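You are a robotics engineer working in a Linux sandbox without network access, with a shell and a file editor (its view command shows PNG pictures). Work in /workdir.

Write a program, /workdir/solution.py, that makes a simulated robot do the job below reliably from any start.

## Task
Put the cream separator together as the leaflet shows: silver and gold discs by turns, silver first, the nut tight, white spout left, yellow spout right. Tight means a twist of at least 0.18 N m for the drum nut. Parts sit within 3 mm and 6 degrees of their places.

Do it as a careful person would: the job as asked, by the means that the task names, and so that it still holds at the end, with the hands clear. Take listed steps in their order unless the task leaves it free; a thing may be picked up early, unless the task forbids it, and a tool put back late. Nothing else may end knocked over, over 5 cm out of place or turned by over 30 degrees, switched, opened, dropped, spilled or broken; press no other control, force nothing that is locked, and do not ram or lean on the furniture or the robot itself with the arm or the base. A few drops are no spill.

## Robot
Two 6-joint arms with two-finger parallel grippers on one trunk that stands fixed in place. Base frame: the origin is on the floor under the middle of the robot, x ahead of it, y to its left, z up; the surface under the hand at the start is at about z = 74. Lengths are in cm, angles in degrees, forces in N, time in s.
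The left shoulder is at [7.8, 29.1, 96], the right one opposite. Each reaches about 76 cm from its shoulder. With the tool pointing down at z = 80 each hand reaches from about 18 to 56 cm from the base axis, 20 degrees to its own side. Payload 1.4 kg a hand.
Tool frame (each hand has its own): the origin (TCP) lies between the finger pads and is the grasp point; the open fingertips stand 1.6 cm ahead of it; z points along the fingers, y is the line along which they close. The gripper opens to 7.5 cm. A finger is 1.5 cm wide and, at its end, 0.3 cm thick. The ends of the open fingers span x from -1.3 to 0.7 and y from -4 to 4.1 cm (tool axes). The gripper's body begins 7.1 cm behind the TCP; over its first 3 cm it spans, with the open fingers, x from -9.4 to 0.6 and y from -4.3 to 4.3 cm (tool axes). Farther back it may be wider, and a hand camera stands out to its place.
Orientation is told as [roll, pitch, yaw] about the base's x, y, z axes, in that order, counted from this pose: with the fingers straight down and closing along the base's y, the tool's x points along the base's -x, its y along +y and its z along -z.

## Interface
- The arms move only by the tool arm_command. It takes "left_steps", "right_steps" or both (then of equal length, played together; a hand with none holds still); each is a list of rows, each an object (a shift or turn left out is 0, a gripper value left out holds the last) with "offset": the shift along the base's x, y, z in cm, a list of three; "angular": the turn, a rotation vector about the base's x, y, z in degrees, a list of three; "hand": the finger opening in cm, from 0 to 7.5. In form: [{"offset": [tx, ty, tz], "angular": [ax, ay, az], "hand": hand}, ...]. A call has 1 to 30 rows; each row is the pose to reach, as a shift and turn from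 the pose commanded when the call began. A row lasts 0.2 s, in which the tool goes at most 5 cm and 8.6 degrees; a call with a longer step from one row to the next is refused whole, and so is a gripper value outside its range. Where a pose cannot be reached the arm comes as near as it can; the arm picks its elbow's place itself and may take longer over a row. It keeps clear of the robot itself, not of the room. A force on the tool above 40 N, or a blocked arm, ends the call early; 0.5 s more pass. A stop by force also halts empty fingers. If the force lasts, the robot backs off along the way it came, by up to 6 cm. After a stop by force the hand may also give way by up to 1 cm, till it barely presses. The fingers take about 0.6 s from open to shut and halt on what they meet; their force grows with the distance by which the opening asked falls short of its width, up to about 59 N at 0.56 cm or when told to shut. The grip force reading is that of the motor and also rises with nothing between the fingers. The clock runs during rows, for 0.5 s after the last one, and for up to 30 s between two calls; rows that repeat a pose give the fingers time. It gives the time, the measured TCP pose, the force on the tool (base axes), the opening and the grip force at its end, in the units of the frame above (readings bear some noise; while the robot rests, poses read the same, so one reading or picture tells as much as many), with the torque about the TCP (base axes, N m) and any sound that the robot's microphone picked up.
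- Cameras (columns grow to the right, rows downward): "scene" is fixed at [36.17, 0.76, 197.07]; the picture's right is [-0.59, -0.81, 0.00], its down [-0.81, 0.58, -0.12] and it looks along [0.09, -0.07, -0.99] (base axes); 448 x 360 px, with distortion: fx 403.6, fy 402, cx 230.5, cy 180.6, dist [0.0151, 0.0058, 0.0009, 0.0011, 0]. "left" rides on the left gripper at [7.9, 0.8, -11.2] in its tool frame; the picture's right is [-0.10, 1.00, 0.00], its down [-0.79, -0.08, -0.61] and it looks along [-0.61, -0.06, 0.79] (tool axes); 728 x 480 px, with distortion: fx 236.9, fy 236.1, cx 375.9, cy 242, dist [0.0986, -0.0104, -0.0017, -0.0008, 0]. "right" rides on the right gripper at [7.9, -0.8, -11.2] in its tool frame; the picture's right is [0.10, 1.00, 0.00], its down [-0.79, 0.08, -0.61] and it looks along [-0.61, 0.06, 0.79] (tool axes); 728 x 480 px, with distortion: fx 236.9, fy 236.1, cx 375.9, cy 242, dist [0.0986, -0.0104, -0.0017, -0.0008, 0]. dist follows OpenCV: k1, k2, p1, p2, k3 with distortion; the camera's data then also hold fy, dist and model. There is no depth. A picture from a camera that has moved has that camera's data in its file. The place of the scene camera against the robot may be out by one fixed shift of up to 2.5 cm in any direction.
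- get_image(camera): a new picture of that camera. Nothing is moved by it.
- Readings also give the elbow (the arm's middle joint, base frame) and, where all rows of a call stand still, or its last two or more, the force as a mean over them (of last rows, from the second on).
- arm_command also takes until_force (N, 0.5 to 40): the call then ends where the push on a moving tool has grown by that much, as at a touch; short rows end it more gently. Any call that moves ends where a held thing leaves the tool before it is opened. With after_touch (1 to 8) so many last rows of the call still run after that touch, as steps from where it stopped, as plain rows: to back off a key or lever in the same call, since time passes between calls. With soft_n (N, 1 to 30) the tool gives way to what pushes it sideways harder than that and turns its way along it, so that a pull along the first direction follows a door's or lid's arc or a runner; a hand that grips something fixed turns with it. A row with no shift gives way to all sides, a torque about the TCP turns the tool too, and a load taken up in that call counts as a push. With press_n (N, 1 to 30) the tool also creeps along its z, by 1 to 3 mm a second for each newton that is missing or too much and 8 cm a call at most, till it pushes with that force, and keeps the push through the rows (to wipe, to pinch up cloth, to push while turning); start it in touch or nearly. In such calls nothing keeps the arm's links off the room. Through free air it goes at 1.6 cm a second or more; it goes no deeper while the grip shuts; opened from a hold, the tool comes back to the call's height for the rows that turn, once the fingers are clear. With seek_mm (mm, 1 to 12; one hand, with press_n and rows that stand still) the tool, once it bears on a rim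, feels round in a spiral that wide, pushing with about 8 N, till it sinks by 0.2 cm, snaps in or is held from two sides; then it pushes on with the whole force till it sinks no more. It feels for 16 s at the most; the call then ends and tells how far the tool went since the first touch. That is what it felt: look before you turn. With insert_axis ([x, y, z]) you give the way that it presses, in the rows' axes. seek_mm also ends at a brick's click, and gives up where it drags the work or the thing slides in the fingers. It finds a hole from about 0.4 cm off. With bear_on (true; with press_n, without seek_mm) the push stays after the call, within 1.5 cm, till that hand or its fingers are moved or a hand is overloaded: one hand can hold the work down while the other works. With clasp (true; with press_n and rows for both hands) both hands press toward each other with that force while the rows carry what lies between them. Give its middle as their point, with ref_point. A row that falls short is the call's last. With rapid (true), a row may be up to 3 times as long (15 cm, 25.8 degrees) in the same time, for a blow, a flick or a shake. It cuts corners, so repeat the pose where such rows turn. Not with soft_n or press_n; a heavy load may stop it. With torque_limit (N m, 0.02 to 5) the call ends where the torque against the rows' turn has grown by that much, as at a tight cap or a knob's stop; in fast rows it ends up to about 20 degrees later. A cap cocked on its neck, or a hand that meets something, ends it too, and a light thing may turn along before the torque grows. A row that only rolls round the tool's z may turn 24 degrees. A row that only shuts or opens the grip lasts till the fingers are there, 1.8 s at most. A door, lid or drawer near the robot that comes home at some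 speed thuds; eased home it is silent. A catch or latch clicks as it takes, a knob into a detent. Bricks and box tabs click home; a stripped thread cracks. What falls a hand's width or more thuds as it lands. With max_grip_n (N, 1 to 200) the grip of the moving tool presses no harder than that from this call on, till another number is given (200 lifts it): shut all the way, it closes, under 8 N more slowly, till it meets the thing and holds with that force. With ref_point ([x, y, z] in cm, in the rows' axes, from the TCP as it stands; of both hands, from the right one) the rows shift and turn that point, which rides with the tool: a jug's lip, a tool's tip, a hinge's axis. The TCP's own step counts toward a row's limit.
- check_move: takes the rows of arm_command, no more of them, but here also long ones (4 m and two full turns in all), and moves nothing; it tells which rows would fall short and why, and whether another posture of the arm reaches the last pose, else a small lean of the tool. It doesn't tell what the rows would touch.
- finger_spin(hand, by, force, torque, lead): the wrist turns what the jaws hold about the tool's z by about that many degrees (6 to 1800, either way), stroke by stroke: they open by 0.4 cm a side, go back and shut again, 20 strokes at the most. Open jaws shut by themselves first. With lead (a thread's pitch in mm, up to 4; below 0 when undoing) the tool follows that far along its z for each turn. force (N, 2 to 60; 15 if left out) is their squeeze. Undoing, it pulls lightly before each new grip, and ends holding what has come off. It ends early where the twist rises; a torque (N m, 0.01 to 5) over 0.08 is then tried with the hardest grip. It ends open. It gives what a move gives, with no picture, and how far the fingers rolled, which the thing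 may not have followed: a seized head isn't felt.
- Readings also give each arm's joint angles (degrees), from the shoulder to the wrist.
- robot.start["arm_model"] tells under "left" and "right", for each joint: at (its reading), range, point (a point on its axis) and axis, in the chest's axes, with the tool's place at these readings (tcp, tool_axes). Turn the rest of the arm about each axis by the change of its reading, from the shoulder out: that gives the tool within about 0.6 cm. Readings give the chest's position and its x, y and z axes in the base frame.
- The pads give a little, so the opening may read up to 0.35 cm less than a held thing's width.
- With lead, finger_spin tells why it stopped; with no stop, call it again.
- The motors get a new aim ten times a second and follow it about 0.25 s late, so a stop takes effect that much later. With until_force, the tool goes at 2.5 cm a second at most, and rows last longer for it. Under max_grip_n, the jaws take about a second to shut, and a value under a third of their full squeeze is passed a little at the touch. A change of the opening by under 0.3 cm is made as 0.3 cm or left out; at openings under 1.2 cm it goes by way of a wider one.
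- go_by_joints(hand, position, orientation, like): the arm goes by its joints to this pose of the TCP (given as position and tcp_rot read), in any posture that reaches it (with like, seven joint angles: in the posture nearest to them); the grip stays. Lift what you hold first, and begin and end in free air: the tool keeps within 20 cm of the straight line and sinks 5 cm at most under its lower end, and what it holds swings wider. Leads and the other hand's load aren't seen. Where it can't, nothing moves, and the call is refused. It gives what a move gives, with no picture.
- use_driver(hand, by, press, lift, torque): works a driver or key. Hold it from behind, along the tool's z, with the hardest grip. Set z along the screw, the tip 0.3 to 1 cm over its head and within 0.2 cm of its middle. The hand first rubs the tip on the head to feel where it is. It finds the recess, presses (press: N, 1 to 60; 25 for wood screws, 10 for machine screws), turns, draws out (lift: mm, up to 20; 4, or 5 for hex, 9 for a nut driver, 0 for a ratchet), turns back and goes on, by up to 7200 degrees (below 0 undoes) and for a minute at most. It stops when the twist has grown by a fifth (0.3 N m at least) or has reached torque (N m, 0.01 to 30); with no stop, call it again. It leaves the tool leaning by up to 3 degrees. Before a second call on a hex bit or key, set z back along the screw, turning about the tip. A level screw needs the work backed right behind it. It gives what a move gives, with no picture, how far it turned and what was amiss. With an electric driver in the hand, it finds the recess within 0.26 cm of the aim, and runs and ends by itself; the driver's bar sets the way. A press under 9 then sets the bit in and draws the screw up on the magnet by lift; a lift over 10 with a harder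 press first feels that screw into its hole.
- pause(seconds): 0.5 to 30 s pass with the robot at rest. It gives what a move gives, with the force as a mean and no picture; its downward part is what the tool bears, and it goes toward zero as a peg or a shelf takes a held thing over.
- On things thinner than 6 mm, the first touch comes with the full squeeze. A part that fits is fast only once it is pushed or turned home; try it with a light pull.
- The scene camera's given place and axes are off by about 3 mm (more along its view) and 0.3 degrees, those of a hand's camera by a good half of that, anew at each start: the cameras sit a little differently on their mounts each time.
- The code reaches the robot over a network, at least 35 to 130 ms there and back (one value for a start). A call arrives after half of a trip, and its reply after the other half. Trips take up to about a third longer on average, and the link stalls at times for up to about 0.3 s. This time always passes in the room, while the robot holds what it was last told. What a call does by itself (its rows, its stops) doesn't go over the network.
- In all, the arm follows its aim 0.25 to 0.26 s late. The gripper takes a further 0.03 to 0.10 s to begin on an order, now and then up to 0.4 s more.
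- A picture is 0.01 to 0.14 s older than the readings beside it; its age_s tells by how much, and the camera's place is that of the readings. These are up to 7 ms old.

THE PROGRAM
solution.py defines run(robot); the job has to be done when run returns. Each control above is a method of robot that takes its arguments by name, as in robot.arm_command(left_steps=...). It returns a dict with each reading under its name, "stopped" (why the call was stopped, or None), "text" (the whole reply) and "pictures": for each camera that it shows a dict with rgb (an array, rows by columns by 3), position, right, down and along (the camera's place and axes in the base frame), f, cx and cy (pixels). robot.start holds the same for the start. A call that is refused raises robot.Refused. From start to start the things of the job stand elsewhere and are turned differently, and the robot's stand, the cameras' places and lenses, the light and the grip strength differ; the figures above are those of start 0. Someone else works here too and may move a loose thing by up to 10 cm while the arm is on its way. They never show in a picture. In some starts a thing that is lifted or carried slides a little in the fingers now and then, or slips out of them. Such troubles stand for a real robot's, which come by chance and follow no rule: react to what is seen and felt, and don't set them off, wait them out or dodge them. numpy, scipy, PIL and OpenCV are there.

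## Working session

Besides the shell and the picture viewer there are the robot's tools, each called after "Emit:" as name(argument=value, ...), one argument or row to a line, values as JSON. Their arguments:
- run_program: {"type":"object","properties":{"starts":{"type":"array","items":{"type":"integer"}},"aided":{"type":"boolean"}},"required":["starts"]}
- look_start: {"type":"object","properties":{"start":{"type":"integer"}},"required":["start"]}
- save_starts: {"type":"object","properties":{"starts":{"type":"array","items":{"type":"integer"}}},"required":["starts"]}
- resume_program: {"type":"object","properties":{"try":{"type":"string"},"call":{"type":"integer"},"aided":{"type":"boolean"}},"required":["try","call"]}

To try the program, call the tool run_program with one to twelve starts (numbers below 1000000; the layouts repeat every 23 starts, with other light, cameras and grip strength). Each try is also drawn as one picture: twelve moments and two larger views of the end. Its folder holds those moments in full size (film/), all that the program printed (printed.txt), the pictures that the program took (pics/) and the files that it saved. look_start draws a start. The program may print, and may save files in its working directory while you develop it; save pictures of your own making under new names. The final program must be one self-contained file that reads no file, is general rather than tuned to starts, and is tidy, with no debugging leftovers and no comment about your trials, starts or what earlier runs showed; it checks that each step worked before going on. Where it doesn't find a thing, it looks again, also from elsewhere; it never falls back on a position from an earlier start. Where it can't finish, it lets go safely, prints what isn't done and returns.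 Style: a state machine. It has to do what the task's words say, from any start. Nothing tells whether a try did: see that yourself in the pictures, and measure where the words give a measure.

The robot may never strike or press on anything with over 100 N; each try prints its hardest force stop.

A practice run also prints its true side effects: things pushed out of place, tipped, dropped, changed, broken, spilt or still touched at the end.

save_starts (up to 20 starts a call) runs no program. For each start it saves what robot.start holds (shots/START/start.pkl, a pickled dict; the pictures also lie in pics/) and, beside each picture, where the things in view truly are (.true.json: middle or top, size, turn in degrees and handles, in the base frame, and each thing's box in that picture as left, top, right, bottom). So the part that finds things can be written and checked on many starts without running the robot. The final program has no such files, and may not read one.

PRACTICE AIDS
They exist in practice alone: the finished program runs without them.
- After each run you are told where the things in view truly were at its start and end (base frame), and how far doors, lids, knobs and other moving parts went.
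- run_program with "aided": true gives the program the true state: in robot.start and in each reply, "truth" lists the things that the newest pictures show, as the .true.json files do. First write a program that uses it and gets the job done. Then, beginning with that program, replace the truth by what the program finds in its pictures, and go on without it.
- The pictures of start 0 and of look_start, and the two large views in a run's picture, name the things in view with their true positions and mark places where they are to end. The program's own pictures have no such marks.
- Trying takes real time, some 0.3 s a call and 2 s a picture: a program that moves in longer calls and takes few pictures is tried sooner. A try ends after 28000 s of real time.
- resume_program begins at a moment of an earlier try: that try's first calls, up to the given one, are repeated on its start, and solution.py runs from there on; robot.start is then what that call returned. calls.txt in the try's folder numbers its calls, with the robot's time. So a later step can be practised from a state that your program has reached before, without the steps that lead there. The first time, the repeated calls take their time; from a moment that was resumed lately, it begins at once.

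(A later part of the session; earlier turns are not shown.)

```bash
cd /workdir; cat src/00_head.py src/10_vision.py
```

```text
"""Assembles the cream separator: a state machine over look, pick, place and check steps."""
import copy
import itertools
from collections import Counter, namedtuple
from contextlib import suppress
from functools import cached_property

import cv2
import numpy as np
from scipy.ndimage import map_coordinates
from scipy.spatial.transform import Rotation

UP = np.array([0.0, 0.0, 1.0])
TOOL_DOWN = np.diag([-1.0, 1.0, -1.0])


class Trouble(Exception):
    """A step did not go as planned."""


class NoWay(Trouble):
    """An arm can't get to a place; it hasn't set out."""


# ---------------------------------------------------------------- geometry

def unit(v):
    return v / np.linalg.norm(v, axis=-1, keepdims=True)


def cross(a, b):
    return np.array([a[1] * b[2] - a[2] * b[1], a[2] * b[0] - a[0] * b[2], a[0] * b[1] - a[1] * b[0]])


def turn(w):
    """Rotation matrix of a rotation vector (radians)."""
    return cv2.Rodrigues(np.asarray(w, float))[0]


def turn_vector(R):
    return Rotation.from_matrix(R).as_rotvec()


def squared_up(axes):
    """The rotation matrix whose columns come nearest to three axes."""
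    u, _, v = np.linalg.svd(np.array(axes, float).T)
    return u @ v


def spin(degrees):
    return turn(UP * np.radians(degrees))


def turn_onto(a, b):
    """The shortest rotation that takes direction a to direction b."""
    w = cross(a, b)
    s = np.linalg.norm(w)
    return np.eye(3) if s < 1e-9 else turn(w / s * np.arctan2(s, a @ b))


def heading(v):
    return np.degrees(np.arctan2(v[1], v[0]))


def level(degrees):
    return np.array([np.cos(np.radians(degrees)), np.sin(np.radians(degrees)), 0.0])


def wrap(degrees, period=360.0):
    return (degrees + period / 2) % period - period / 2


def angle_between(a, b):
    return np.degrees(np.arctan2(np.linalg.norm(cross(a, b)), a @ b))


def tool_axes(azimuth, tilt, roll=0.0):
    """The tool leaning from straight down toward an azimuth, then rolled about the fingers."""
    return Rotation.from_euler("zyz", [roll, -tilt, azimuth], degrees=True).as_matrix() @ TOOL_DOWN


class Pose:
    """A rigid placement: position p and rotation R."""

    def __init__(self, p=(0, 0, 0), R=None):
        self.p = np.array(p, float)
        self.R = np.eye(3) if R is None else np.array(R, float)

    def __mul__(self, other):
        return Pose(self.p + self.R @ other.p, self.R @ other.R)

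    def __call__(self, points):
        return np.asarray(points, float) @ self.R.T + self.p

    def inverse(self):
        return Pose(-self.R.T @ self.p, self.R.T)

    def shifted(self, d):
        return Pose(self.p + np.asarray(d, float), self.R)

    def turned(self, R, about):
        return Pose(about + R @ (self.p - about), R @ self.R)

    def toward(self, other, share):
        w = turn_vector(other.R @ self.R.T)
        return Pose(self.p + share * (other.p - self.p), turn(share * w) @ self.R)

    @property
    def axis(self):
        return self.R[:, 2]

    @property
    def yaw(self):
        return heading(self.R[:, 0])


# ---------------------------------------------------------------- pictures and edge fitting

# Outline of the left hand in its own picture, shut and wide open; the right hand is its mirror image.
FINGER_OUTLINES = np.array([
    [[[375, 209], [380, 225], [385, 330], [313, 330], [317, 300], [365, 238]],
     [[314, 214], [320, 228], [319, 360], [207, 328], [215, 313], [288, 243]]],
    [[[378, 209], [372, 222], [372, 330], [445, 330], [432, 287], [388, 237]],
     [[441, 203], [438, 215], [449, 330], [577, 330], [540, 292], [470, 238]]]], float)
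PALM_OUTLINE = np.array([[205, 318], [585, 305], [585, 480], [205, 480]], float)


class View:
    """One picture with its lens and the pose of its camera (x right, y down, z along)."""

    def __init__(self, picture, hand=None, opening=None):
        self.rgb = np.ascontiguousarray(picture["rgb"])
        self.focal = np.array([picture["f"], picture.get("fy", picture["f"])], float)
        self.centre = np.array([picture["cx"], picture["cy"]], float)
        self.dist = np.array(picture.get("dist", np.zeros(5)), float)
        self.pose = Pose(picture["position"], squared_up([picture["right"], picture["down"], picture["along"]]))
        self.size = np.array(self.rgb.shape[1::-1])
        self.white = max(float(np.percentile(self.rgb[::4, ::4, 1], 90)), 100.0)
        r, g, b = cv2.split(cv2.GaussianBlur(self.rgb.astype(np.float32), (0, 0), 0.5) / self.white)
        self.tone = cv2.merge([(r + g + b) / 3, 0.9 * (r - g), 0.7 * ((r + g) / 2 - b)])
        self.free = np.ones(self.rgb.shape[:2], np.uint8)
        if hand:
            for outline in [f[0] + opening / 7.5 * (f[1] - f[0]) for f in FINGER_OUTLINES] + [PALM_OUTLINE]:
                outline = outline if hand == "left" else outline * [-1, 1] + [2 * self.centre[0], 0]
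                cv2.fillPoly(self.free, [np.round(outline).astype(np.int32)], 0)
            self.free = cv2.erode(self.free, np.ones((9, 9), np.uint8))
        self.free[:3], self.free[-3:], self.free[:, :3], self.free[:, -3:] = 0, 0, 0, 0
        self.smooth = cv2.GaussianBlur(self.rgb, (0, 0), 1.0)

    @cached_property
    def grain(self):
        """At each pixel, the doubled direction of the edge there; its length tells how clear the edge is."""
        gx, gy = (cv2.Sobel(self.tone, cv2.CV_32F, *d, scale=1.5 / 8) for d in ((1, 0), (0, 1)))
        xx, xy, yy = (gx * gx).sum(2), (gx * gy).sum(2), (gy * gy).sum(2)
        energy = xx + yy + (0.07 * (self.tone[..., 0] + 0.2)) ** 2
        return cv2.GaussianBlur(np.dstack([xx - yy, 2 * xy]) / energy[..., None], (0, 0), 0.8)

    def likeness(self, colour, pixels):
        """How well some pixels keep within a colour's three ranges, from 0 to 1."""
        r, g, b = np.moveaxis(self.lookup(self.smooth, pixels).astype(np.float32) + 4, -1, 0)
        out = 1.0
        for hue, (low, high), soft in zip(np.log([r / g, b / g, (r + g + b) / 3 / self.white]), colour, (0.08, 0.12, 0.3)):
            out = out * np.clip(0.5 + np.minimum(hue - low, high - hue) / (2 * soft), 0, 1)
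        return out

    def project(self, points):
        """Pixels of points in the base frame; what lies outside the lens's field gets a far pixel."""
        c = (points - self.pose.p) @ self.pose.R
        depth = np.maximum(c[..., 2], 1e-3)
        x, y = c[..., 0] / depth, c[..., 1] / depth
        r2 = np.minimum(x * x + y * y, 4.0)
        k1, k2, p1, p2, k3 = self.dist
        k = 1 + r2 * (k1 + r2 * (k2 + r2 * k3))
        uv = np.stack([x * k + 2 * p1 * x * y + p2 * (r2 + 2 * x * x),
                       y * k + 2 * p2 * x * y + p1 * (r2 + 2 * y * y)], -1)
        return np.where(r2[..., None] < 4.0, uv * self.focal + self.centre, -1e3)

    def sees(self, pixels):
        i = np.clip(np.round(pixels).astype(int), 0, self.size - 1)
        return self.free[i[..., 1], i[..., 0]] > 0

    def pixel_size(self, point):
        """About how many centimetres a pixel spans at that point."""
        return max((point - self.pose.p) @ self.pose.axis, 4.0) / self.focal[0]

    @staticmethod
    def lookup(image, pixels):
        """Bilinear values of an image at an array of pixels of any shape."""
        flat = pixels.reshape(-1, 2)
        padded = np.zeros((len(flat) // 512 * 512 + 512, 2), np.float32)
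        padded[:len(flat)] = flat
        out = cv2.remap(image, padded.reshape(-1, 512, 2), None, cv2.INTER_LINEAR, borderMode=cv2.BORDER_REPLICATE)
        return out.reshape(len(padded), -1)[:len(flat)].reshape(pixels.shape[:-1] + image.shape[2:])

    def share(self, colour, points):
        """The mean likeness to a colour over the last axis of some points, and the part of them in sight."""
        pixels = self.project(points)
        seen = self.sees(pixels)
        return (self.likeness(colour, pixels) * seen).sum(-1) / (seen.sum(-1) + 1e-6), seen.mean(-1)

    def edge_peaks(self, pixels, normals, reach):
        """For each point: the offsets of the edges along its normal, and how telling each is (0 to 1)."""
        s = np.arange(-reach - 1.5, reach + 1.6, 0.5)
        line = pixels[:, None] + s[:, None] * normals[:, None]
        side = 1.2 * normals[:, None, ::-1] * [1, -1]
        tone = sum(self.lookup(self.tone, line + k * side) for k in (-1, 0, 1)) / 3
        step = np.linalg.norm(tone[:, 3:] - tone[:, :-3], axis=2)
        clear = self.sees(line)
        a, b, c = step[:, :-2], step[:, 1:-1], step[:, 2:]
        peak = (b > a) & (b >= c) & clear[:, 4:-1] & clear[:, 1:-4]
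        offsets = (s[4:-1] + s[1:-4]) / 2 + 0.25 * (a - c) / np.minimum(a - 2 * b + c, -1e-6) * peak
        faint = 0.06 * ((tone[:, 4:-1, 0] + tone[:, 1:-4, 0]) / 2 + 0.2)
        return offsets, peak * b * b / (b * b + faint * faint)

    def edge_score(self, points, tangents, weights):
        """How well edges through the points, along the tangents, fit the picture; sums over the last axis."""
        pixels = self.project(points)
        t = self.project(points + 0.02 * tangents) - pixels
        t /= np.linalg.norm(t, axis=-1, keepdims=True) + 1e-9
        facing = np.stack([t[..., 1] ** 2 - t[..., 0] ** 2, -2 * t[..., 0] * t[..., 1]], -1)
        weights = weights * self.sees(pixels)
        return (weights * (self.lookup(self.grain, pixels) * facing).sum(-1)).sum(-1), weights.sum(-1)


class Shape:
    """A body of revolution, by a closed profile of (radius, height, weight of the edge at that corner).

    Lines (start, end, weight) and rods (start, end, radius, weight) are what tells its turn about its axis."""

    def __init__(self, profile, colour=None, lines=(), rods=(), period=360.0):
        self.profile = np.array(profile, float)
        self.colour, self.period = colour, period
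        self.lines = [(np.array(a, float), np.array(b, float), w) for a, b, w in lines]
        self.rods = [(np.array(a, float), np.array(b, float), r, w) for a, b, r, w in rods]
        self.radius, self.height = self.profile[:, :2].max(0)
        self.middle = UP * self.height / 2
        self.extent = max([np.hypot(self.radius, self.height / 2)] + [np.linalg.norm(b - self.middle) + r for _, b, r, _ in self.rods])

    def laid(self, R):
        """The pose in which the body has some orientation, its middle over the origin and its lowest point level with it."""
        lowest = (self.profile[:, 1] * R[2, 2] - self.profile[:, 0] * np.hypot(*R[:2, 2])).min()
        return Pose([*-(R @ self.middle)[:2], -lowest], R)

    def skin(self, count):
        """Points spread evenly over the surface."""
        corners = self.profile[:, :2]
        areas = np.linalg.norm(np.diff(corners, axis=0), axis=1) * (corners[1:, 0] + corners[:-1, 0])
        edges = np.r_[0, np.cumsum(areas)] / areas.sum()
        r, z = (np.interp((np.arange(count) + 0.5) / count, edges, c) for c in corners.T)
        a = 2.39996 * np.arange(count)
        return np.c_[r * np.cos(a), r * np.sin(a), z]

    @cached_property
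    def landmarks(self):
        """A few points that span the body."""
        return np.vstack([self.skin(14)] + [rod[:2] for rod in self.rods])

    @cached_property
    def balls(self):
        """Centres and radii of small balls that stand for the body when it is carried."""
        out = [np.c_[self.skin(160), np.zeros(160)]]
        out += [np.c_[np.linspace(a, b, 6), np.full(6, r)] for a, b, r, _ in self.rods]
        return np.vstack(out)

    @cached_property
    def distance_map(self):
        solid = np.zeros((int(20 * (self.height + 4)), int(20 * (self.radius + 2))), np.uint8)
        cv2.fillPoly(solid, [np.round(20 * (self.profile[:, :2] + [0, 2])).astype(np.int32)], 1)
        return (cv2.distanceTransform(1 - solid, cv2.DIST_L2, 5) - cv2.distanceTransform(solid, cv2.DIST_L2, 5)) / 20

    def distance(self, points):
        """Signed distance of points in the body's frame from its surface."""
        place = np.stack([np.hypot(points[..., 0], points[..., 1]), points[..., 2] + 2], -1)
        inside = np.clip(place, 0, [self.radius + 1.9, self.height + 3.9])
        out = View.lookup(self.distance_map, 20 * inside) + 0.8 * np.linalg.norm(place - inside, axis=-1)
        for a, b, r, _ in self.rods:
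            u = np.clip((points - a) @ (b - a) / ((b - a) @ (b - a)), 0, 1)
            out = np.minimum(out, np.linalg.norm(points - a - u[..., None] * (b - a), axis=-1) - r)
        return out

    def hides(self, eye, points):
        """Which points lie behind the body as seen from the eye (all in the body's frame)."""
        (r0, z0), (r1, z1) = self.profile[:, :2].T, np.roll(self.profile[:, :2], -1, 0).T
        z1 = np.where(abs(z1 - z0) < 1e-3, z0 + 1e-3, z1)
        d = unit(eye - points)
        slope = (r1 - r0) / (z1 - z0)
        r = r0 + slope * (points[:, 2:] - z0)
        dr = slope * d[:, 2:]
        a = (d[:, :2] ** 2).sum(1)[:, None] - dr * dr
        b = (d[:, :2] * points[:, :2]).sum(1)[:, None] - r * dr
        c = (points[:, :2] ** 2).sum(1)[:, None] - r * r
        det = b * b - a * c
        root = np.sqrt(np.maximum(det, 0))
        far = np.linalg.norm(eye - points, axis=1)[:, None]
        hidden = np.zeros(len(points), bool)
        for sign in (-1, 1):
            t = (-b + sign * root) / np.where(abs(a) < 1e-9, 1e-9, a)
            u = (points[:, 2:] + t * d[:, 2:] - z0) / (z1 - z0)
            hidden |= ((det > 0) & (t > 0.08) & (t < far) & (u >= 0) & (u <= 1)).any(1)
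        return hidden

    @staticmethod
    def stroke(a, b, weight, spacing, place=-1.0):
        n = int(np.clip(np.linalg.norm(b - a) / spacing, 2, 40))
        u = (np.arange(n)[:, None] + 0.5) / n
        return np.c_[a + u * (b - a), np.tile(np.r_[unit(b - a), weight], (n, 1)), place + u]

    def round_edges(self, eye, spacing):
        found = []
        far, bearing = np.hypot(eye[0], eye[1]), np.arctan2(eye[1], eye[0])
        for i, (r, z, weight) in enumerate(self.profile):
            if weight > 0:
                n = int(np.clip(2 * np.pi * r / spacing, 12, 140))
                a = bearing + (np.arange(n) + 0.5) * 2 * np.pi / n
                c, s, one = np.cos(a), np.sin(a), np.ones(n)
                found.append(np.c_[r * c, r * s, z * one, -s, c, 0 * one, weight * one, i * one])
            r1, z1 = self.profile[(i + 1) % len(self.profile), :2]
            grazing = (r - (r1 - r) / (z1 - z) * (z - eye[2])) / (far + 1e-6) if z1 - z > 0.35 else 1.0
            if abs(grazing) < 0.97:
                for a in np.degrees(bearing + np.array([-1, 1]) * np.arccos(grazing)):
                    found.append(self.stroke(r * level(a) + z * UP, r1 * level(a) + z1 * UP, 1.0, spacing, i))
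        return found

    def straight_edges(self, eye, spacing):
        found = [self.stroke(a, b, weight, spacing) for a, b, weight in self.lines]
        for a, b, r, weight in self.rods:
            side = r * unit(np.cross(b - a, eye - a))
            found += [self.stroke(a + k * side, b + k * side, weight, spacing) for k in (-1, 1) if weight]
        return found

    def outline(self, eye, spacing, round_edges=True, straight_edges=False):
        """Points, tangents, weights and profile places of the edges that show from the eye."""
        found = np.vstack([np.zeros((0, 8))] + (self.round_edges(eye, spacing) if round_edges else [])
                          + (self.straight_edges(eye, spacing) if straight_edges else []))
        found = found[~self.hides(eye, found[:, :3] + 0.01 * unit(found[:, :3] * [1, 1, 0] + 1e-9))]
        return found[:, :3], found[:, 3:6], found[:, 6], found[:, 7]


class Trace:
    """A body's expected edges in one view, and the picture's edges near them."""

    def __init__(self, view, shape, pose, reach, hiders=(), turned=False):
        spacing = 4.0 * view.pixel_size(pose(shape.middle))
        local, tangents, weights, places = shape.outline(pose.inverse()(view.pose.p), spacing, True, turned)
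        points = pose(local)
        pixels = view.project(points)
        along = view.project(pose(local + 0.02 * tangents)) - pixels
        keep = view.sees(pixels) & (np.linalg.norm(along, axis=1) > 0.016 / spacing)
        for other, other_pose in hiders:
            back = other_pose.inverse()
            keep[keep] = ~other.hides(back(view.pose.p), back(points[keep]))
        self.shown = weights[keep].sum() / (weights.sum() + 1e-9)
        self.points, self.pixels, self.weights, self.places = points[keep], pixels[keep], weights[keep], places[keep]
        normals = unit(along[keep])[:, ::-1] * [1, -1]
        moved = view.project(self.points[:, None] + 0.01 * np.eye(3)) - self.pixels[:, None]
        self.slope = np.einsum("nij,nj->ni", moved, normals) / 0.01
        self.offsets, self.telling = view.edge_peaks(self.pixels, normals, reach)

    def jacobian(self, about):
        """Pixels along each normal per shift of the body and per turn of it about a point."""
        return np.c_[self.slope, np.cross(self.points - about, self.slope)]

    def pull(self, shift, blur):
        """Where the nearby edges draw each point, and how firmly."""
        w = self.telling * np.exp(-0.5 * ((self.offsets - shift[:, None]) / blur) ** 2)
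        total = w.sum(1)
        return (w * self.offsets).sum(1) / (total + 1e-9), self.weights * total / (total + 0.25)

    def hits(self):
        """The weight of the expected edges that the picture shows."""
        return float(self.weights @ (self.telling * np.exp(-0.5 * (self.offsets / 0.8) ** 2)).max(1, initial=0))


def spread(across, up, lean, turn_=0.1):
    """Covariance of a pose from how far it may be off: level and upright (cm), lean and turn (degrees)."""
    return np.diag(np.r_[across, across, up, np.radians([lean, lean, turn_])] ** 2)


def levered(doubt, lever):
    """The covariance of a pose at the end of a lever from the point to which a covariance refers."""
    slope = np.block([[np.eye(3), np.cross(lever, np.eye(3))], [np.zeros((3, 3)), np.eye(3)]])
    return slope @ doubt @ slope.T


BLURS = (2, 1.3, 0.9, 0.8)
WIDE_BLURS = (8, 5, 3.5, 2.5, 1.8, 1.3, 0.9, 0.8)


class Fit:
    """A rigid group of bodies [(shape, pose in the group)], moved from a guess onto the edges of one picture or more."""

    def __init__(self, view, group, guess, doubt, hiders=(), turned=False, blurs=BLURS, expected=None, more=()):
        self.view, self.more, self.group, self.hiders, self.turned, self.pose = view, more, group, list(hiders), turned, guess
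        expected = expected or guess
        prior = np.linalg.inv(doubt)
        for blur in blurs:
            traces = self.trace(2.5 * blur + 0.5)
            slopes = [t.jacobian(self.pose.p) for t in traces]
            off = np.r_[self.pose.p - expected.p, turn_vector(self.pose.R @ expected.R.T)]
            trust = 1 / blur ** 2 / (1 + sum(t.weights.sum() for t in traces) / 150)
            step = np.zeros(6)
            for _ in range(4):
                self.information, pull = np.zeros((6, 6)), -prior @ off
                for t, J in zip(traces, slopes):
                    aim, w = t.pull(J @ step, blur)
                    self.information += trust * J.T @ (J * w[:, None])
                    pull += trust * J.T @ (w * aim)
                step = np.linalg.solve(self.information + prior, pull)
            self.pose = Pose(self.pose.p + step[:3], turn(step[3:]) @ self.pose.R)
        self.doubt = np.linalg.inv(self.information + prior)
        self.traces = self.trace(2.0)
        self.weight = sum(t.weights.sum() for t in self.traces)
        self.match = sum(t.hits() for t in self.traces) / (self.weight + 5.0)
        self.shown = self.traces[0].shown

    def trace(self, reach):
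        bodies = [(shape, self.pose * place) for shape, place in self.group]
        return [Trace(view, *body, reach, self.hiders + [b for b in bodies if b is not body], self.turned)
                for view in (self.view, *self.more) for body in bodies]


def best_fit(view, shape, guesses, doubt, hiders, blurs=BLURS, expected=None):
    """The best of a body's fits from some guesses; the first has a small lead."""
    fits = [Fit(view, [(shape, Pose())], guess, doubt, hiders, True, blurs, expected) for guess in guesses]
    return max(fits, key=lambda fit: fit.match + 0.02 * (fit is fits[0]))


def turned_about(shape, pose):
    """A pose, and the same turned a little either way if that shows on the body."""
    return [pose] + [pose * Pose(R=spin(angle)) for angle in (-7, -3.5, 3.5, 7) if shape.lines]


def leaning(shape, pose):
    """A slender body's pose tipped a little to each side."""
    return [pose.turned(turn(0.07 * level(a)), pose.p) for a in range(0, 360, 45) if shape.height > 5 * shape.radius]


def shift_scores(view, shape, pose, shifts, hiders):
    """For each of some small shifts of a body: how much of its outline a picture shows, and how much it could."""
    spacing = max(5 * view.pixel_size(pose(shape.middle)), 0.12 * shape.radius)
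    local, tangents, weights, _ = shape.outline(pose.inverse()(view.pose.p), spacing)
    points, keep = pose(local), np.ones(len(local), bool)
    for other, other_pose in hiders:
        keep &= ~other.hides(other_pose.inverse()(view.pose.p), other_pose.inverse()(points))
    points, tangents, weights = points[keep], tangents[keep] @ pose.R.T, weights[keep]
    t = view.project(points + 0.02 * tangents) - view.project(points)
    t /= np.linalg.norm(t, axis=1, keepdims=True) + 1e-9
    facing = np.c_[t[:, 1] ** 2 - t[:, 0] ** 2, -2 * t[:, 0] * t[:, 1]]
    pixels = view.project(points + shifts[:, None])
    w = weights * view.sees(pixels)
    return np.array([(w * (view.lookup(view.grain, pixels) * facing).sum(2)).sum(1), w.sum(1) + 0.2 * weights.sum() + 1])


def align(view, shape, pose, reach, depth, hiders=()):
    """The pose shifted across the line of sight and along it to where the edges fit best, and that score."""
    sight = unit(pose(shape.middle) - view.pose.p)
    size = view.pixel_size(pose(shape.middle))
    across = unit(np.cross(sight, view.pose.R[:, 1]))
    s = np.arange(-np.ceil(reach / size / 1.3), np.ceil(reach / size / 1.3) + 1) * size * 1.3
    shifts = (s[:, None, None] * across + s[None, :, None] * np.cross(sight, across)).reshape(-1, 3)
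    shifts = shifts[np.linalg.norm(shifts, axis=1) < reach + size]
    stride = 1.5 * size * np.linalg.norm(pose.p - view.pose.p) / max(shape.radius, shape.height / 2)
    layers = stride * np.arange(-np.round(depth / stride), np.round(depth / stride) + 1)
    shifts = (shifts + layers[:, None, None] * sight).reshape(-1, 3)
    scores = np.concatenate([np.divide(*shift_scores(view, shape, pose, some, hiders)) for some in np.array_split(shifts, len(shifts) // 5000 + 1)])
    return pose.shifted(shifts[scores.argmax()]), scores.max()


def turn_scores(view, shape, pose, turns, hiders=()):
    """Evidence in one picture for each of some turns (degrees) of a body about its own axis."""
    scores = []
    for angle in turns:
        turned = pose * Pose(R=spin(angle))
        local, tangents, weights, _ = shape.outline(turned.inverse()(view.pose.p), 0.3, False, True)
        points = turned(local)
        for other, other_pose in hiders:
            weights = weights * ~other.hides(other_pose.inverse()(view.pose.p), other_pose.inverse()(points))
        total, weight = view.edge_score(points, tangents @ turned.R.T, weights)
        scores.append(total - 0.15 * weight)
    return np.array(scores)


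def colour_peaks(view, shape, rest, area, count):
    """The places in an area (x and y limits) where a body resting as given would best cover its colour."""
    step = float(np.clip(0.2 * shape.radius, 0.4, 0.9))
    x, y = np.meshgrid(np.arange(*area[0], step), np.arange(*area[1], step))
    places = np.stack([x, y, 0 * x], -1)
    middles = places + rest(shape.middle)
    near = view.sees(view.project(middles)) & (np.linalg.norm(middles - view.pose.p, axis=2) < 32 + 4 * shape.radius)
    score = np.zeros(x.shape, np.float32)
    score[near], seen = view.share(shape.colour, places[near][:, None] + rest(0.9 * (shape.skin(36) - shape.middle) + shape.middle))
    near[near] = (score[near] > 0.3) & (seen > 0.55)
    score[~near] = 0
    skin = rest(shape.skin(36)) - rest(shape.middle)
    sight = unit(middles[near] - view.pose.p)[:, None]
    flat = skin - (skin * sight).sum(2, keepdims=True) * sight
    across = unit(np.cross(sight, UP))
    a = np.radians(np.arange(0, 360, 30))[:, None]
    ways = np.cos(a) * across + np.sin(a) * np.cross(sight, across)
    halo = ways * (np.einsum("nkj,nmj->nkm", ways, flat).max(2, keepdims=True) * 1.1 + 0.6)
    score[near] -= 0.6 * view.share(shape.colour, middles[near][:, None] + halo)[0]
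    window = np.ones((2 * int(0.8 * shape.radius / step) + 1,) * 2, np.uint8)
    score += 1e-5 * np.random.default_rng(0).random(score.shape).astype(np.float32)
    peaks = np.argwhere((score == cv2.dilate(score, window)) & (score > 0.2))
    return [rest.shifted(places[i, j]) for i, j in sorted(peaks, key=lambda p: -score[p[0], p[1]])[:count]]
```

```bash
cd /workdir; cat src/20_parts.py src/30_arm.py
```

```text
# ---------------------------------------------------------------- the parts

TABLE, TRAY, TALLEST = 74.0, 74.8, 86.0     # heights of the table, of the boards on it, and of the tallest loose part
WORK_AREA = ((26.0, 82.0), (-72.0, 62.0))

# Colours are ranges of log(red / green), log(blue / green) and log(brightness).
SILVER = ((-0.25, 0.18), (-0.3, 0.25), (-1.1, 2))
GREY = ((-0.3, 0.35), (-0.5, 0.35), (-2.6, 2))
GOLD = ((0.0, 0.55), (-9, -0.7), (-2, 2))
BRASS = ((0.0, 0.65), (-9, -0.5), (-2.2, 2))
BLUE = ((-9, -0.25), (0.2, 9), (-2.2, 2))
GREEN = ((-9, -0.12), (-0.9, 0.05), (-2.2, 2))
RED = ((0.6, 9), (-9, 0.2), (-1.4, 2))
MAROON = ((0.5, 9), (-9, 0.2), (-3.5, -0.7))
BLACK = ((-0.6, 0.6), (-1.5, 0.6), (-9, -1.3))


def spout(top):
    """The lines and the rod of a level trough that points along x."""
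    lines = [((5.9, y, top), (13.4, y, top), 1.0) for y in (-1.1, -0.85, 0.85, 1.1)]
    lines += [((5.9, y, top - 1.6), (13.4, y, top - 1.6), 0.3) for y in (-1.1, 1.1)]
    return dict(lines=lines, rods=[((7.0, 0, top - 0.8), (12.8, 0, top - 0.8), 1.3, 0)])


def label_lines():
    """The border of the label on the stand, which faces away from the crank."""
    low, high = ([r * level(180 + a) + z * UP for a in np.linspace(-34.5, 34.5, 7)] for r, z in ((5.07, 3.85), (4.82, 6.4)))
    border = low + high[::-1] + low[:1]
    return [(a, b, 2.0 if a[2] != b[2] else 0.5) for a, b in zip(border, border[1:])]


def foot_marks():
    return [(spin(a) @ (2.55, y, 0.97), spin(a) @ (3.35, y, 0.97), 2.0) for a in (0, 90, 180, 270) for y in (-0.1, 0.1)]


DISC = [(0.84, 1.4, .7), (1.2, 1.4, 0), (2.6, 0, 0), (2.8, 0, 1), (2.8, 0.24, .5), (1.28, 1.7, 1), (0.84, 1.7, 1)]
SHAPES = {
    "stand": Shape([(0, 0, 0), (7.5, 0.15, .7), (7.5, 0.97, .7), (7.0, 1.5, .5), (5.24, 1.5, .2), (4.64, 8.05, .1), (5.38, 9.2, .3),
                    (5.38, 11.52, .7), (5.2, 11.8, .3), (5.0, 11.8, 1), (5.0, 9.95, .2), (0, 9.95, 0)], MAROON, label_lines(),
                   [((4.9, 0, 6), (8.4, 0, 6), 0.55, 1), ((8.6, 0, 6), (8.6, -6.3, 6), 0.55, 0.5),
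                    ((9.0, -6.3, 6), (13.4, -6.3, 6), 1.1, 1)]),
    "foot": Shape([(0, 0, 0), (3.42, 0.1, .5), (3.42, 0.97, 1), (2.46, 0.97, .7), (1.28, 2.13, .5), (0.81, 2.13, .3),
                   (0.81, 8.0, .5), (0.61, 8.15, 0), (0.61, 9.5, .3), (0.48, 9.7, 1), (0, 9.7, 0)], GREY, foot_marks(), period=90.0),
    "silver": Shape(DISC, SILVER),
    "gold": Shape(DISC, GOLD),
    "neck": Shape([(0.82, 1.4, 0), (1.1, 1.3, 0), (2.6, 0, 0), (2.86, 0.03, 1), (1.25, 1.5, .3), (1.25, 2.8, 1), (0.82, 2.8, 1)], BLUE),
    "hood": Shape([(0.84, 6.2, 0), (3.05, 4.3, 0), (3.05, 0, 0), (3.29, 0, .5), (3.29, 4.5, 1), (1.79, 6.0, .5),
                   (1.79, 7.2, 1), (0.84, 7.2, 1)], GREY),
    "nut": Shape([(0.62, 0, 0), (1.48, 0, .5), (1.48, 1.4, 1), (0.62, 1.4, 1)], BRASS),
    "white": Shape([(3.69, 0.8, .7), (5.55, 0.8, 0), (5.55, 0, 0), (5.85, 0, 1), (5.85, 5.6, 1), (5.57, 5.6, 1),
                    (5.57, 1.1, .3), (4.0, 1.1, 0), (4.0, 2.6, .7), (3.69, 2.6, .7)], GREY, **spout(2.3)),
    "yellow": Shape([(2.48, 0.7, .7), (5.1, 0.7, 0), (5.1, 0, 0), (5.45, 0, 0), (5.45, 0.7, 0), (5.85, 0.7, 1), (5.85, 4.6, 1),
                     (5.63, 4.6, 1), (5.63, 0.95, .3), (2.48, 0.95, 1)], GOLD, **spout(2.4)),
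    "chamber": Shape([(0, 0.7, 0), (5.1, 0.7, 0), (5.1, 0, 0), (5.45, 0, 0), (5.45, 0.7, 0), (5.85, 0.7, 1), (5.85, 4.0, 1),
                      (5.6, 4.0, 1), (5.6, 0.96, .3), (3.12, 0.96, .2), (3.12, 1.77, .7), (2.92, 1.77, .7), (2.92, 0.96, .3),
                      (0, 0.96, 0)], GREEN),
    "float": Shape([(0, 0, 0), (2.6, 0.18, 1), (2.6, 0.98, .7), (2.42, 1.22, .5), (0.81, 1.22, .2), (0.81, 2.5, .4),
                    (0.6, 2.7, .5), (0, 2.7, 0)], RED),
    "bowl": Shape([(0, 0.7, 0), (5.1, 0.7, 0), (5.1, 0, 0), (5.45, 0, 0), (5.45, 0.7, 0), (5.8, 0.7, .3), (7.99, 4.0, .7),
                   (7.99, 8.5, 1), (7.69, 8.5, 1), (7.69, 4.0, .5), (5.53, 1.0, .3), (1.2, 1.0, 0), (1.2, 3.41, 1), (0.87, 3.41, 1),
                   (0.87, 1.0, 0), (0, 1.0, 0)], GREY),
    "plug": Shape([(0, 0, 0), (0.58, 0.02, 3), (0.58, 8.97, 0), (1.19, 8.97, 1), (1.19, 10.6, .3), (1.0, 10.8, 1), (0, 10.8, 0)], BLACK),
}
COUNTS = dict.fromkeys(SHAPES, 1) | {"silver": 5, "gold": 4}
REST = dict.fromkeys(SHAPES, TRAY) | {"stand": TABLE, "silver": TRAY + 1.3, "gold": TRAY + 1.3}
SIDES = {"foot": 107.0, "hood": 90.0, "plug": 86.0}     # the lean of the parts that can come to lie on their side
WEIGHTS = {"foot": 1.6, "hood": 1.7, "white": 0.9, "yellow": 0.9, "chamber": 0.9, "bowl": 3.4}    # N
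PEG = Shape([(0, -1.3, 0), (0.8, -1.3, 0), (0.8, 1.6, 0), (0, 1.6, 0)])
BOARD = Shape([(0, 0, 0), (15, 0, 0), (15, TRAY - TABLE, 0), (0, TRAY - TABLE, 0)])
SPOUT_ROOM = Shape([(0, 0, 0), (0.01, 0, 0), (0, 0.01, 0)], rods=[((7, 0, 1.55), (13, 0, 1.55), 2.4, 0)])    # a spout, with a margin
HOLDERS = {"silver": PEG, "gold": PEG, "plug": Shape([(0, -0.3, 0), (1.4, -0.3, 0), (1.4, 1.8, 0), (0, 1.8, 0)])}

# How a part is pinched: the pinch's distance from the axis, the height of the fingertips, the height at which the
# fingers are centred on it, the width between the pads, the opening on the way there, and the squeeze.
Pinch = namedtuple("Pinch", "offset tip level width opening force")
PINCHES = {
    "stand": Pinch(5.19, 10.35, 11.7, 0.45, 3.0, 200),
    "foot": Pinch(0, 5.0, 6.5, 1.6, 4.5, 200),
    "silver": Pinch(0, -0.6, 0.2, 5.6, 7.5, 25),
    "gold": Pinch(0, -0.6, 0.2, 5.6, 7.5, 25),
    "neck": Pinch(0, 1.7, 2.5, 2.45, 5.0, 30),
    "hood": Pinch(0, 1.8, 3.2, 6.6, 7.5, 40),
    "nut": Pinch(0, 0.35, 1.0, 2.95, 4.8, 40),
    "white": Pinch(5.71, 3.4, 5.4, 0.35, 2.4, 200),
    "yellow": Pinch(5.74, 2.4, 4.4, 0.35, 2.6, 200),
    "chamber": Pinch(5.74, 1.9, 3.9, 0.35, 2.6, 200),
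    "float": Pinch(0, 1.5, 2.2, 1.6, 4.0, 30),
    "bowl": Pinch(7.85, 5.6, 8.2, 0.35, 3.0, 200),
    "plug": Pinch(0, 8.8, 9.9, 2.4, 5.0, 200),
}

# The leaflet's steps. Heights are over the table: where the part sits, and below which it is threaded on or in. The bases
# are the parts that it is lined up with. The turn is from the crank's direction. A part may be let go a drop over its
# seat, or twisted clockwise before it is let go. One with play in its seat is centred by eye. It has to look right from
# so many places. The hand may lean by so much, or the camera would see too little. The posture is upright unless given.
Step = namedtuple("Step", "kind seat entry bases turn drop twist play looks tilt posture",
                  defaults=((), None, 0, 0, False, 1, 75, Pose()))
STEPS = [Step("foot", 10.0, 11.8, ("stand",), turn=0, tilt=45)]
STEPS += [Step(("silver", "gold")[i % 2], 11.05 + 0.4 * i, 19.7, ("stand", "foot"), drop=1.2) for i in range(9)]
STEPS += [Step("neck", 14.65, 19.7, ("stand", "foot")),
          Step("hood", 11.0, 19.7, ("stand", "foot", "neck"), tilt=45),
          Step("nut", 19.2, 19.7, ("hood", "foot"), twist=50),
          Step("white", 11.0, 19.7, ("stand", "hood", "nut"), turn=90, play=True, looks=2),
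          Step("yellow", 15.9, 19.7, ("stand", "hood", "nut", "white"), turn=-90, play=True, looks=2),
          Step("chamber", 19.8, 20.5, ("stand", "white", "yellow"), play=True),
          Step("float", 20.8, 23.8, ("yellow", "chamber"), play=True),
          Step("bowl", 23.1, 23.8, ("white", "yellow", "chamber"), play=True, tilt=35),
          Step("plug", 24.05, 28.0, ("bowl",), drop=0.15, looks=2, tilt=65)]
NUT_SEAT = 18.2         # where the nut is when it is screwed down
NUT_TORQUE = 0.38       # N m beyond what the wrist reads while the nut turns freely


# ---------------------------------------------------------------- the arms

STIFFNESS = np.degrees([5, 5, 5, 0.5, 0.27, 0.17])    # N m per radian
PLAY = np.radians([0.03, 0.27, 0.14, 0.6, 0.5, 0.55])    # how far friction keeps each joint behind its command
MARGINS = np.radians([[5, 5], [5, 5], [44, 5], [3, 3], [12, 12], [4, 4]])
BORNE = np.array([[10], [8], [5], [8]]) * (np.arange(6) <= [[1], [2], [3], [5]])    # N of each link that each joint bears
DRIFT = np.radians(1.0)     # how far a joint's error can follow the posture in one row
FINGER_LINES = [[(0.49, 4.12, 1.53), (0.54, 4.53, -1.02), (0.54, 5.69, -3.82)],
                [(-0.56, 3.81, 1.63), (-2.17, 3.89, 0.24), (-3.76, 4.06, -1.12)]]
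FINGERS = Shape([(0, 0, 0), (0.01, 0, 0), (0, 0.01, 0)], lines=[
    (np.multiply(a, (1, side, 1)), np.multiply(b, (1, side, 1)), 1.0)
    for line in FINGER_LINES for a, b in zip(line, line[1:]) for side in (-1, 1)])
# Balls (x, z, radius) that make up a finger, and (x, y, z, radius) for the rest of the hand, in tool axes.
FINGER_BALLS = np.array([(0.55, 1.45, .15), (-0.3, 1.45, .15), (0.5, 0.5, .25), (-1.3, 0.5, .25), (0.3, -0.7, .4), (-1.3, -0.7, .4),
                         (-2.7, -0.8, .4), (0, -2.2, .65), (-2, -2.2, .65), (-4.1, -2.3, .65), (-0.3, -4, 1), (-2.4, -4, 1),
                         (-4.5, -4, 1), (-6.6, -4.3, 1), (-0.5, -6, 1.2), (-3, -6, 1.2), (-5.6, -6, 1.2), (-8.4, -5.4, 1.2)])
HAND_BALLS = np.array([(x, y, -8.6, 1.7) for x in (-1, -4.4, -7.8) for y in (-3.3, 0, 3.3)]
                      + [(-4.4, 0, -12, 3.3), (-4.4, 0, -16.7, 3.6), (1.5, 0, -12.2, 0.9), (4, 0, -12.2, 0.9),
                         (6.2, 0, -12.2, 1.1), (8.6, 0, -12.1, 2.3)])


def placed(balls, pose):
    return np.c_[pose(balls[:, :3]), balls[:, 3]]


def jacobian(tool, points, axes):
    """The tool's shift and turn per turn of each joint."""
    return np.vstack([np.cross(axes, tool.p - points).T, axes.T])


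def turn_between(a, b, axis):
    """The angle about an axis from one vector to another."""
    return np.arctan2(axis @ cross(a, b), a @ b - (a @ axis) * (b @ axis))


class Arm:
    """One arm: its kinematics, how the true hand differs from the readings, and its motions."""

    def __init__(self, robot, hand):
        self.robot, self.hand = robot, hand
        self.side = 1 if hand == "left" else -1
        start, model = robot.start, robot.start["arm_model"][hand]
        chest = Pose(start["chest position"], squared_up(start["chest axes"]))
        used = [i for i, (low, high) in enumerate(model["range"]) if high > low]
        self.home = np.radians(model["at"])[used]
        self.limits = np.radians(model["range"])[used] + MARGINS * [1, -1]
        self.points = chest(np.array(model["point"])[used])
        self.axes = unit(np.array(model["axis"])[used]) @ chest.R.T
        self.home_tool = chest * Pose(model["tcp"], squared_up(model["tool_axes"]))
        self.wrist = self.points[5] + self.axes[5] * ((self.points[4] - self.points[5]) @ self.axes[5])
        self.offsets, self.flex, self.shift = np.zeros(6), np.zeros(6), np.zeros(3)
        self.q = self.sent = self.joints(self.read_pose(start))
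        self.adrift = False     # whether the commanded pose is in doubt
        self.opening, self.squeeze = start[hand + "_grip_width"], 0.0
        self.force, self.torque = np.zeros(3), np.zeros(3)
        self.lens = View(start["pictures"][hand], hand, 7.5)
        self.mount = self.read_pose(start).inverse() * self.lens.pose
        self.lens.pose = Pose()
        self.load = self.hold = None    # the thing in the hand, and its pose in tool axes

    # ---- kinematics

    def chain(self, q):
        """The tool's pose, and each joint's point and axis, at some joint angles."""
        moved, points, axes = Pose(), [], []
        for point, axis, angle in zip(self.points, self.axes, q - self.home):
            points.append(moved(point))
            axes.append(moved.R @ axis)
            R = turn(axis * angle)
            moved = moved * Pose(point - R @ point, R)
        return moved * self.home_tool, np.array(points), np.array(axes)

    def joints(self, pose):
        """The joint angles that give a tool pose, or None beyond the arm's length."""
        (p1, p2, p3, p4, _, _), (a1, a2, _, _, a5, a6) = self.points, self.axes
        motion = pose * self.home_tool.inverse()
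        d1 = turn_between(self.wrist - p1, motion(self.wrist) - p1, a1)
        back = turn(-a1 * d1)
        R = back @ motion.R
        sense = np.sign(a2 @ cross(a5, a6))
        d5 = np.arcsin(np.clip(sense * a2 @ R @ a6, -1, 1)) - np.arcsin(sense * a2 @ a6)
        pitch = turn_between(turn(a5 * d5) @ a6, R @ a6, a2)
        d6 = turn_between(a5, (turn(a2 * pitch) @ turn(a5 * d5)).T @ R @ a5, a6)
        reach = back @ (motion(self.wrist) - p1) + p1 - turn(a2 * pitch) @ (self.wrist - p4) - p2
        upper, fore = p3 - p2, p4 - p3
        bend = (reach @ reach - upper @ upper - fore @ fore) / (2 * np.sqrt((upper @ upper) * (fore @ fore)))
        if abs(bend) > 1:
            return None
        bent = turn_between(upper, fore, a2)
        d3 = np.sign(bent) * np.arccos(bend) - bent
        d2 = turn_between(upper + turn(a2 * d3) @ fore, reach, a2)
        return wrap(self.home + [d1, d2, d3, pitch - d2 - d3, d5, d6], 2 * np.pi)

    @staticmethod
    def weight_torques(tool, points, axes):
        """About how hard the arm's own weight turns each joint (N m)."""
        centres = np.array([(points[1] + points[2]) / 2, (points[2] + points[3]) / 2, points[4], tool((-4.4, 0, -9))])
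        levers = centres[:, None] - points
        return (BORNE * (levers[..., 0] * axes[:, 1] - levers[..., 1] * axes[:, 0])).sum(0) / 100

    def errors(self, q):
        """How far the joints truly are from some readings: by their zeros, their flex and a shift of the tool."""
        chain = self.chain(q)
        return self.offsets + self.flex * self.weight_torques(*chain) + np.linalg.solve(jacobian(*chain), np.r_[self.shift, 0, 0, 0])

    def true_chain(self, q):
        return self.chain(q + self.errors(q))

    def pose_at(self, q):
        return self.true_chain(q)[0]

    @property
    def pose(self):
        return self.pose_at(self.q)

    def solve(self, pose, slack=0.0):
        """The readings at which the tool truly has a pose, or None if it can't get there."""
        true = q = self.joints(pose)
        for _ in range(8):
            if true is None or self.room(q) < -20:
                return None
            q, last = true - self.errors(np.clip(q, *(self.limits + [-0.05, 0.05]).T)), q
            if abs(q - last).max() < 0.002:
                break
        return q if self.room(q) > -slack else None

    def room(self, q):
        """Degrees to the nearest joint limit."""
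        return np.degrees(min((q - self.limits[:, 0]).min(), (self.limits[:, 1] - q).min()))

    def outward(self, point):
        return heading(np.asarray(point) - self.points[0])

    def balls(self, q, opening=None, loaded=True):
        """Centres and radii of balls that cover the fingers, the hand, the forearm and the load."""
        tool, points, _ = self.true_chain(q)
        x, z, r = FINGER_BALLS.T
        half = (self.opening if opening is None else opening) / 2
        hand = [np.c_[x, side * (half + r), z, r] for side in (-1, 1)] + [HAND_BALLS + [0, 0, 0, 0.5]]
        if loaded and self.load:
            hand.append(placed(self.load.shape.balls, self.hold))
        links = np.vstack([np.linspace(points[2], points[3], 5), points[4]])
        return np.vstack([placed(np.vstack(hand), tool), np.c_[links, np.full(6, 4.0)]])

    # ---- motion

    def read_pose(self, reply):
        R = Rotation.from_euler("xyz", reply[self.hand + "_tcp_rot"], degrees=True).as_matrix()
        return Pose(reply[self.hand + "_position"], R @ TOOL_DOWN)

    def read(self, reply):
        """Takes in a reply. Returns why its call ended short, or None."""
        self.q = self.joints(self.read_pose(reply))
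        self.opening, self.squeeze = reply[self.hand + "_grip_width"], reply[self.hand + "_gripper_force"]
        self.force, self.torque = np.array(reply[self.hand + "_ft_force"]), np.array(reply[self.hand + "_torque"])
        stopped = reply.get("stopped") or next((key for key in reply if "out of reach" in key), None)
        if stopped:
            self.sent, self.adrift = self.q, True
        return stopped

    def take_up(self):
        """In free air: commands the pose outright. Rows count from the last command, and their small errors add up."""
        pose = self.chain(self.sent)[0]
        angles = Rotation.from_matrix(pose.R @ TOOL_DOWN).as_euler("xyz", degrees=True)
        with suppress(self.robot.Refused):
            reply = self.robot.go_by_joints(hand=self.hand, position=pose.p.tolist(), orientation=angles.tolist(),
                                            like=np.insert(np.degrees(self.sent), 2, 0).tolist())
            self.adrift = False
            self.read(reply)

    def send(self, path, opening=None, hold=0, **options):
        """Plays a path of commanded joint angles. Returns why it was stopped, or None."""
        path = list(path) + [path[-1]] * hold
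        for first in range(0, len(path), 30):
            origin, rows = self.chain(self.sent)[0], []
            for q in path[first:first + 30]:
                pose = self.chain(q)[0]
                rows.append({"offset": (pose.p - origin.p).tolist(), "angular": np.degrees(turn_vector(pose.R @ origin.R.T)).tolist()})
                if opening is not None:
                    rows[-1]["hand"] = float(opening)
            reply = self.robot.arm_command(**{self.hand + "_steps": rows}, **options)
            self.sent = path[first:first + 30][-1]
            if stopped := self.read(reply):
                return stopped
        return None

    def steps(self, a, b, stride):
        """Joint angles from a (left out) to b, so close that the tool goes a stride (cm) at most in each step."""
        samples = np.linspace(a, b, 2 + int(abs(b - a).max() / 0.15))
        poses, drift = [self.chain(q)[0] for q in samples], abs(np.diff([self.errors(q) for q in samples], axis=0)).max()
        longest = max(max(np.linalg.norm(p.p - o.p), np.degrees(np.linalg.norm(turn_vector(p.R @ o.R.T))) / 2)
                      for p, o in zip(poses, poses[1:]))
        return list(np.linspace(a, b, int(np.ceil((len(poses) - 1) * max(longest / stride, drift / DRIFT) + 1e-6)) + 1)[1:])

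    def follow(self, goals, stride=3.0, pull=np.zeros(6), **options):
        """Goes through some readings. The commands lead by each joint's friction, and by its give under the load and
        under a pull (N and N cm)."""
        path, at = [self.sent], self.q
        for goal in goals:
            tool, points, axes = self.chain(goal)
            torques = pull @ jacobian(tool, points, axes)
            if self.load:
                torques += np.cross(axes, (tool * self.hold)(self.load.shape.middle) - points)[:, 2] * WEIGHTS.get(self.load.kind, 0)
            lead = PLAY * np.clip((goal - at) / np.radians(0.15), -1, 1) + torques / 100 / STIFFNESS
            for q in self.steps(at, goal, stride):
                path += self.steps(path[-1], q + lead, 4.0)
            at = goal
        return self.send(path[1:], **options)

    def line(self, pose, start=None):
        """Readings along the straight way to a pose."""
        start = start or self.pose
        size = max(np.linalg.norm(pose.p - start.p) / 2.5, np.degrees(np.linalg.norm(turn_vector(pose.R @ start.R.T))) / 8)
        goals = [self.solve(start.toward(pose, share), 2.5) for share in np.linspace(0, 1, int(size) + 2)[1:]]
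        if any(q is None for q in goals):
            raise NoWay(f"the {self.hand} arm can't reach {np.round(pose.p, 1)}")
        return goals

    def glide(self, pose, stride=1.0, **options):
        return self.follow(self.line(pose), stride, **options)

    def move(self, pose, stride=1.0, **options):
        """Goes straight to a pose, where nothing ought to stop it."""
        stopped = self.glide(pose, stride, **options)
        if stopped:
            raise Trouble(f"the {self.hand} arm was stopped: {stopped}")

    def settle(self, pose, tolerance=0.15, point=(0, 0, 0)):
        """Goes to a pose in free air, and again until a point in tool axes has got there."""
        for _ in range(3):
            self.move(pose, hold=1)
            if np.linalg.norm((self.pose(point) - pose(point)) * [1, 1, 0.5]) < tolerance:
                return

    def seek(self):
        """Presses down and feels round for a hole. Returns how far the tool sank after it first touched."""
        reply = self.robot.arm_command(**{self.hand + "_steps": [{}, {}]}, press_n=6, seek_mm=5, insert_axis=[0, 0, -1])
        self.read(reply)
        self.sent, self.adrift = self.q, True
        return -reply.get(f"the {self.hand} tool went since the first touch", (0, 0, 0))[2]

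    def holds(self):
        """Whether the fingers still press on the load."""
        return self.load is not None and self.squeeze > 4 and self.opening > max(0.1, 0.3 * PINCHES[self.load.kind].width)

    def grip(self, opening, force=200):
        """Opens or shuts the fingers; where a push from the side halts them, they get another go."""
        for _ in range(3):
            if not self.send([self.sent], opening, hold=1, max_grip_n=force):
                return

    def look(self):
        """A picture, with the camera placed as well as the arm knows it."""
        view = View(self.robot.get_image(camera=self.hand)["pictures"][self.hand], self.hand, self.opening)
        view.arm, view.q, view.pose = self, self.q, self.pose * self.mount
        return view

    def find_fingers(self, views):
        """Sets the camera's place on the hand from the open fingers in some pictures."""
        blend = copy.copy(views[0])
        blend.tone = np.percentile([np.minimum(v.tone, 0.6) for v in views], 70, axis=0).astype(np.float32)
        blend.free, blend.pose = np.ones_like(blend.free), self.mount
        fit = Fit(blend, [(FINGERS, Pose())], Pose(), spread(0.25, 0.25, 0.05, 0.05), turned=True, blurs=(4, 3, 2, 1.3, 1, 1))
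        if fit.match > 0.5:
            self.mount = fit.pose.inverse() * self.mount
        return fit
```

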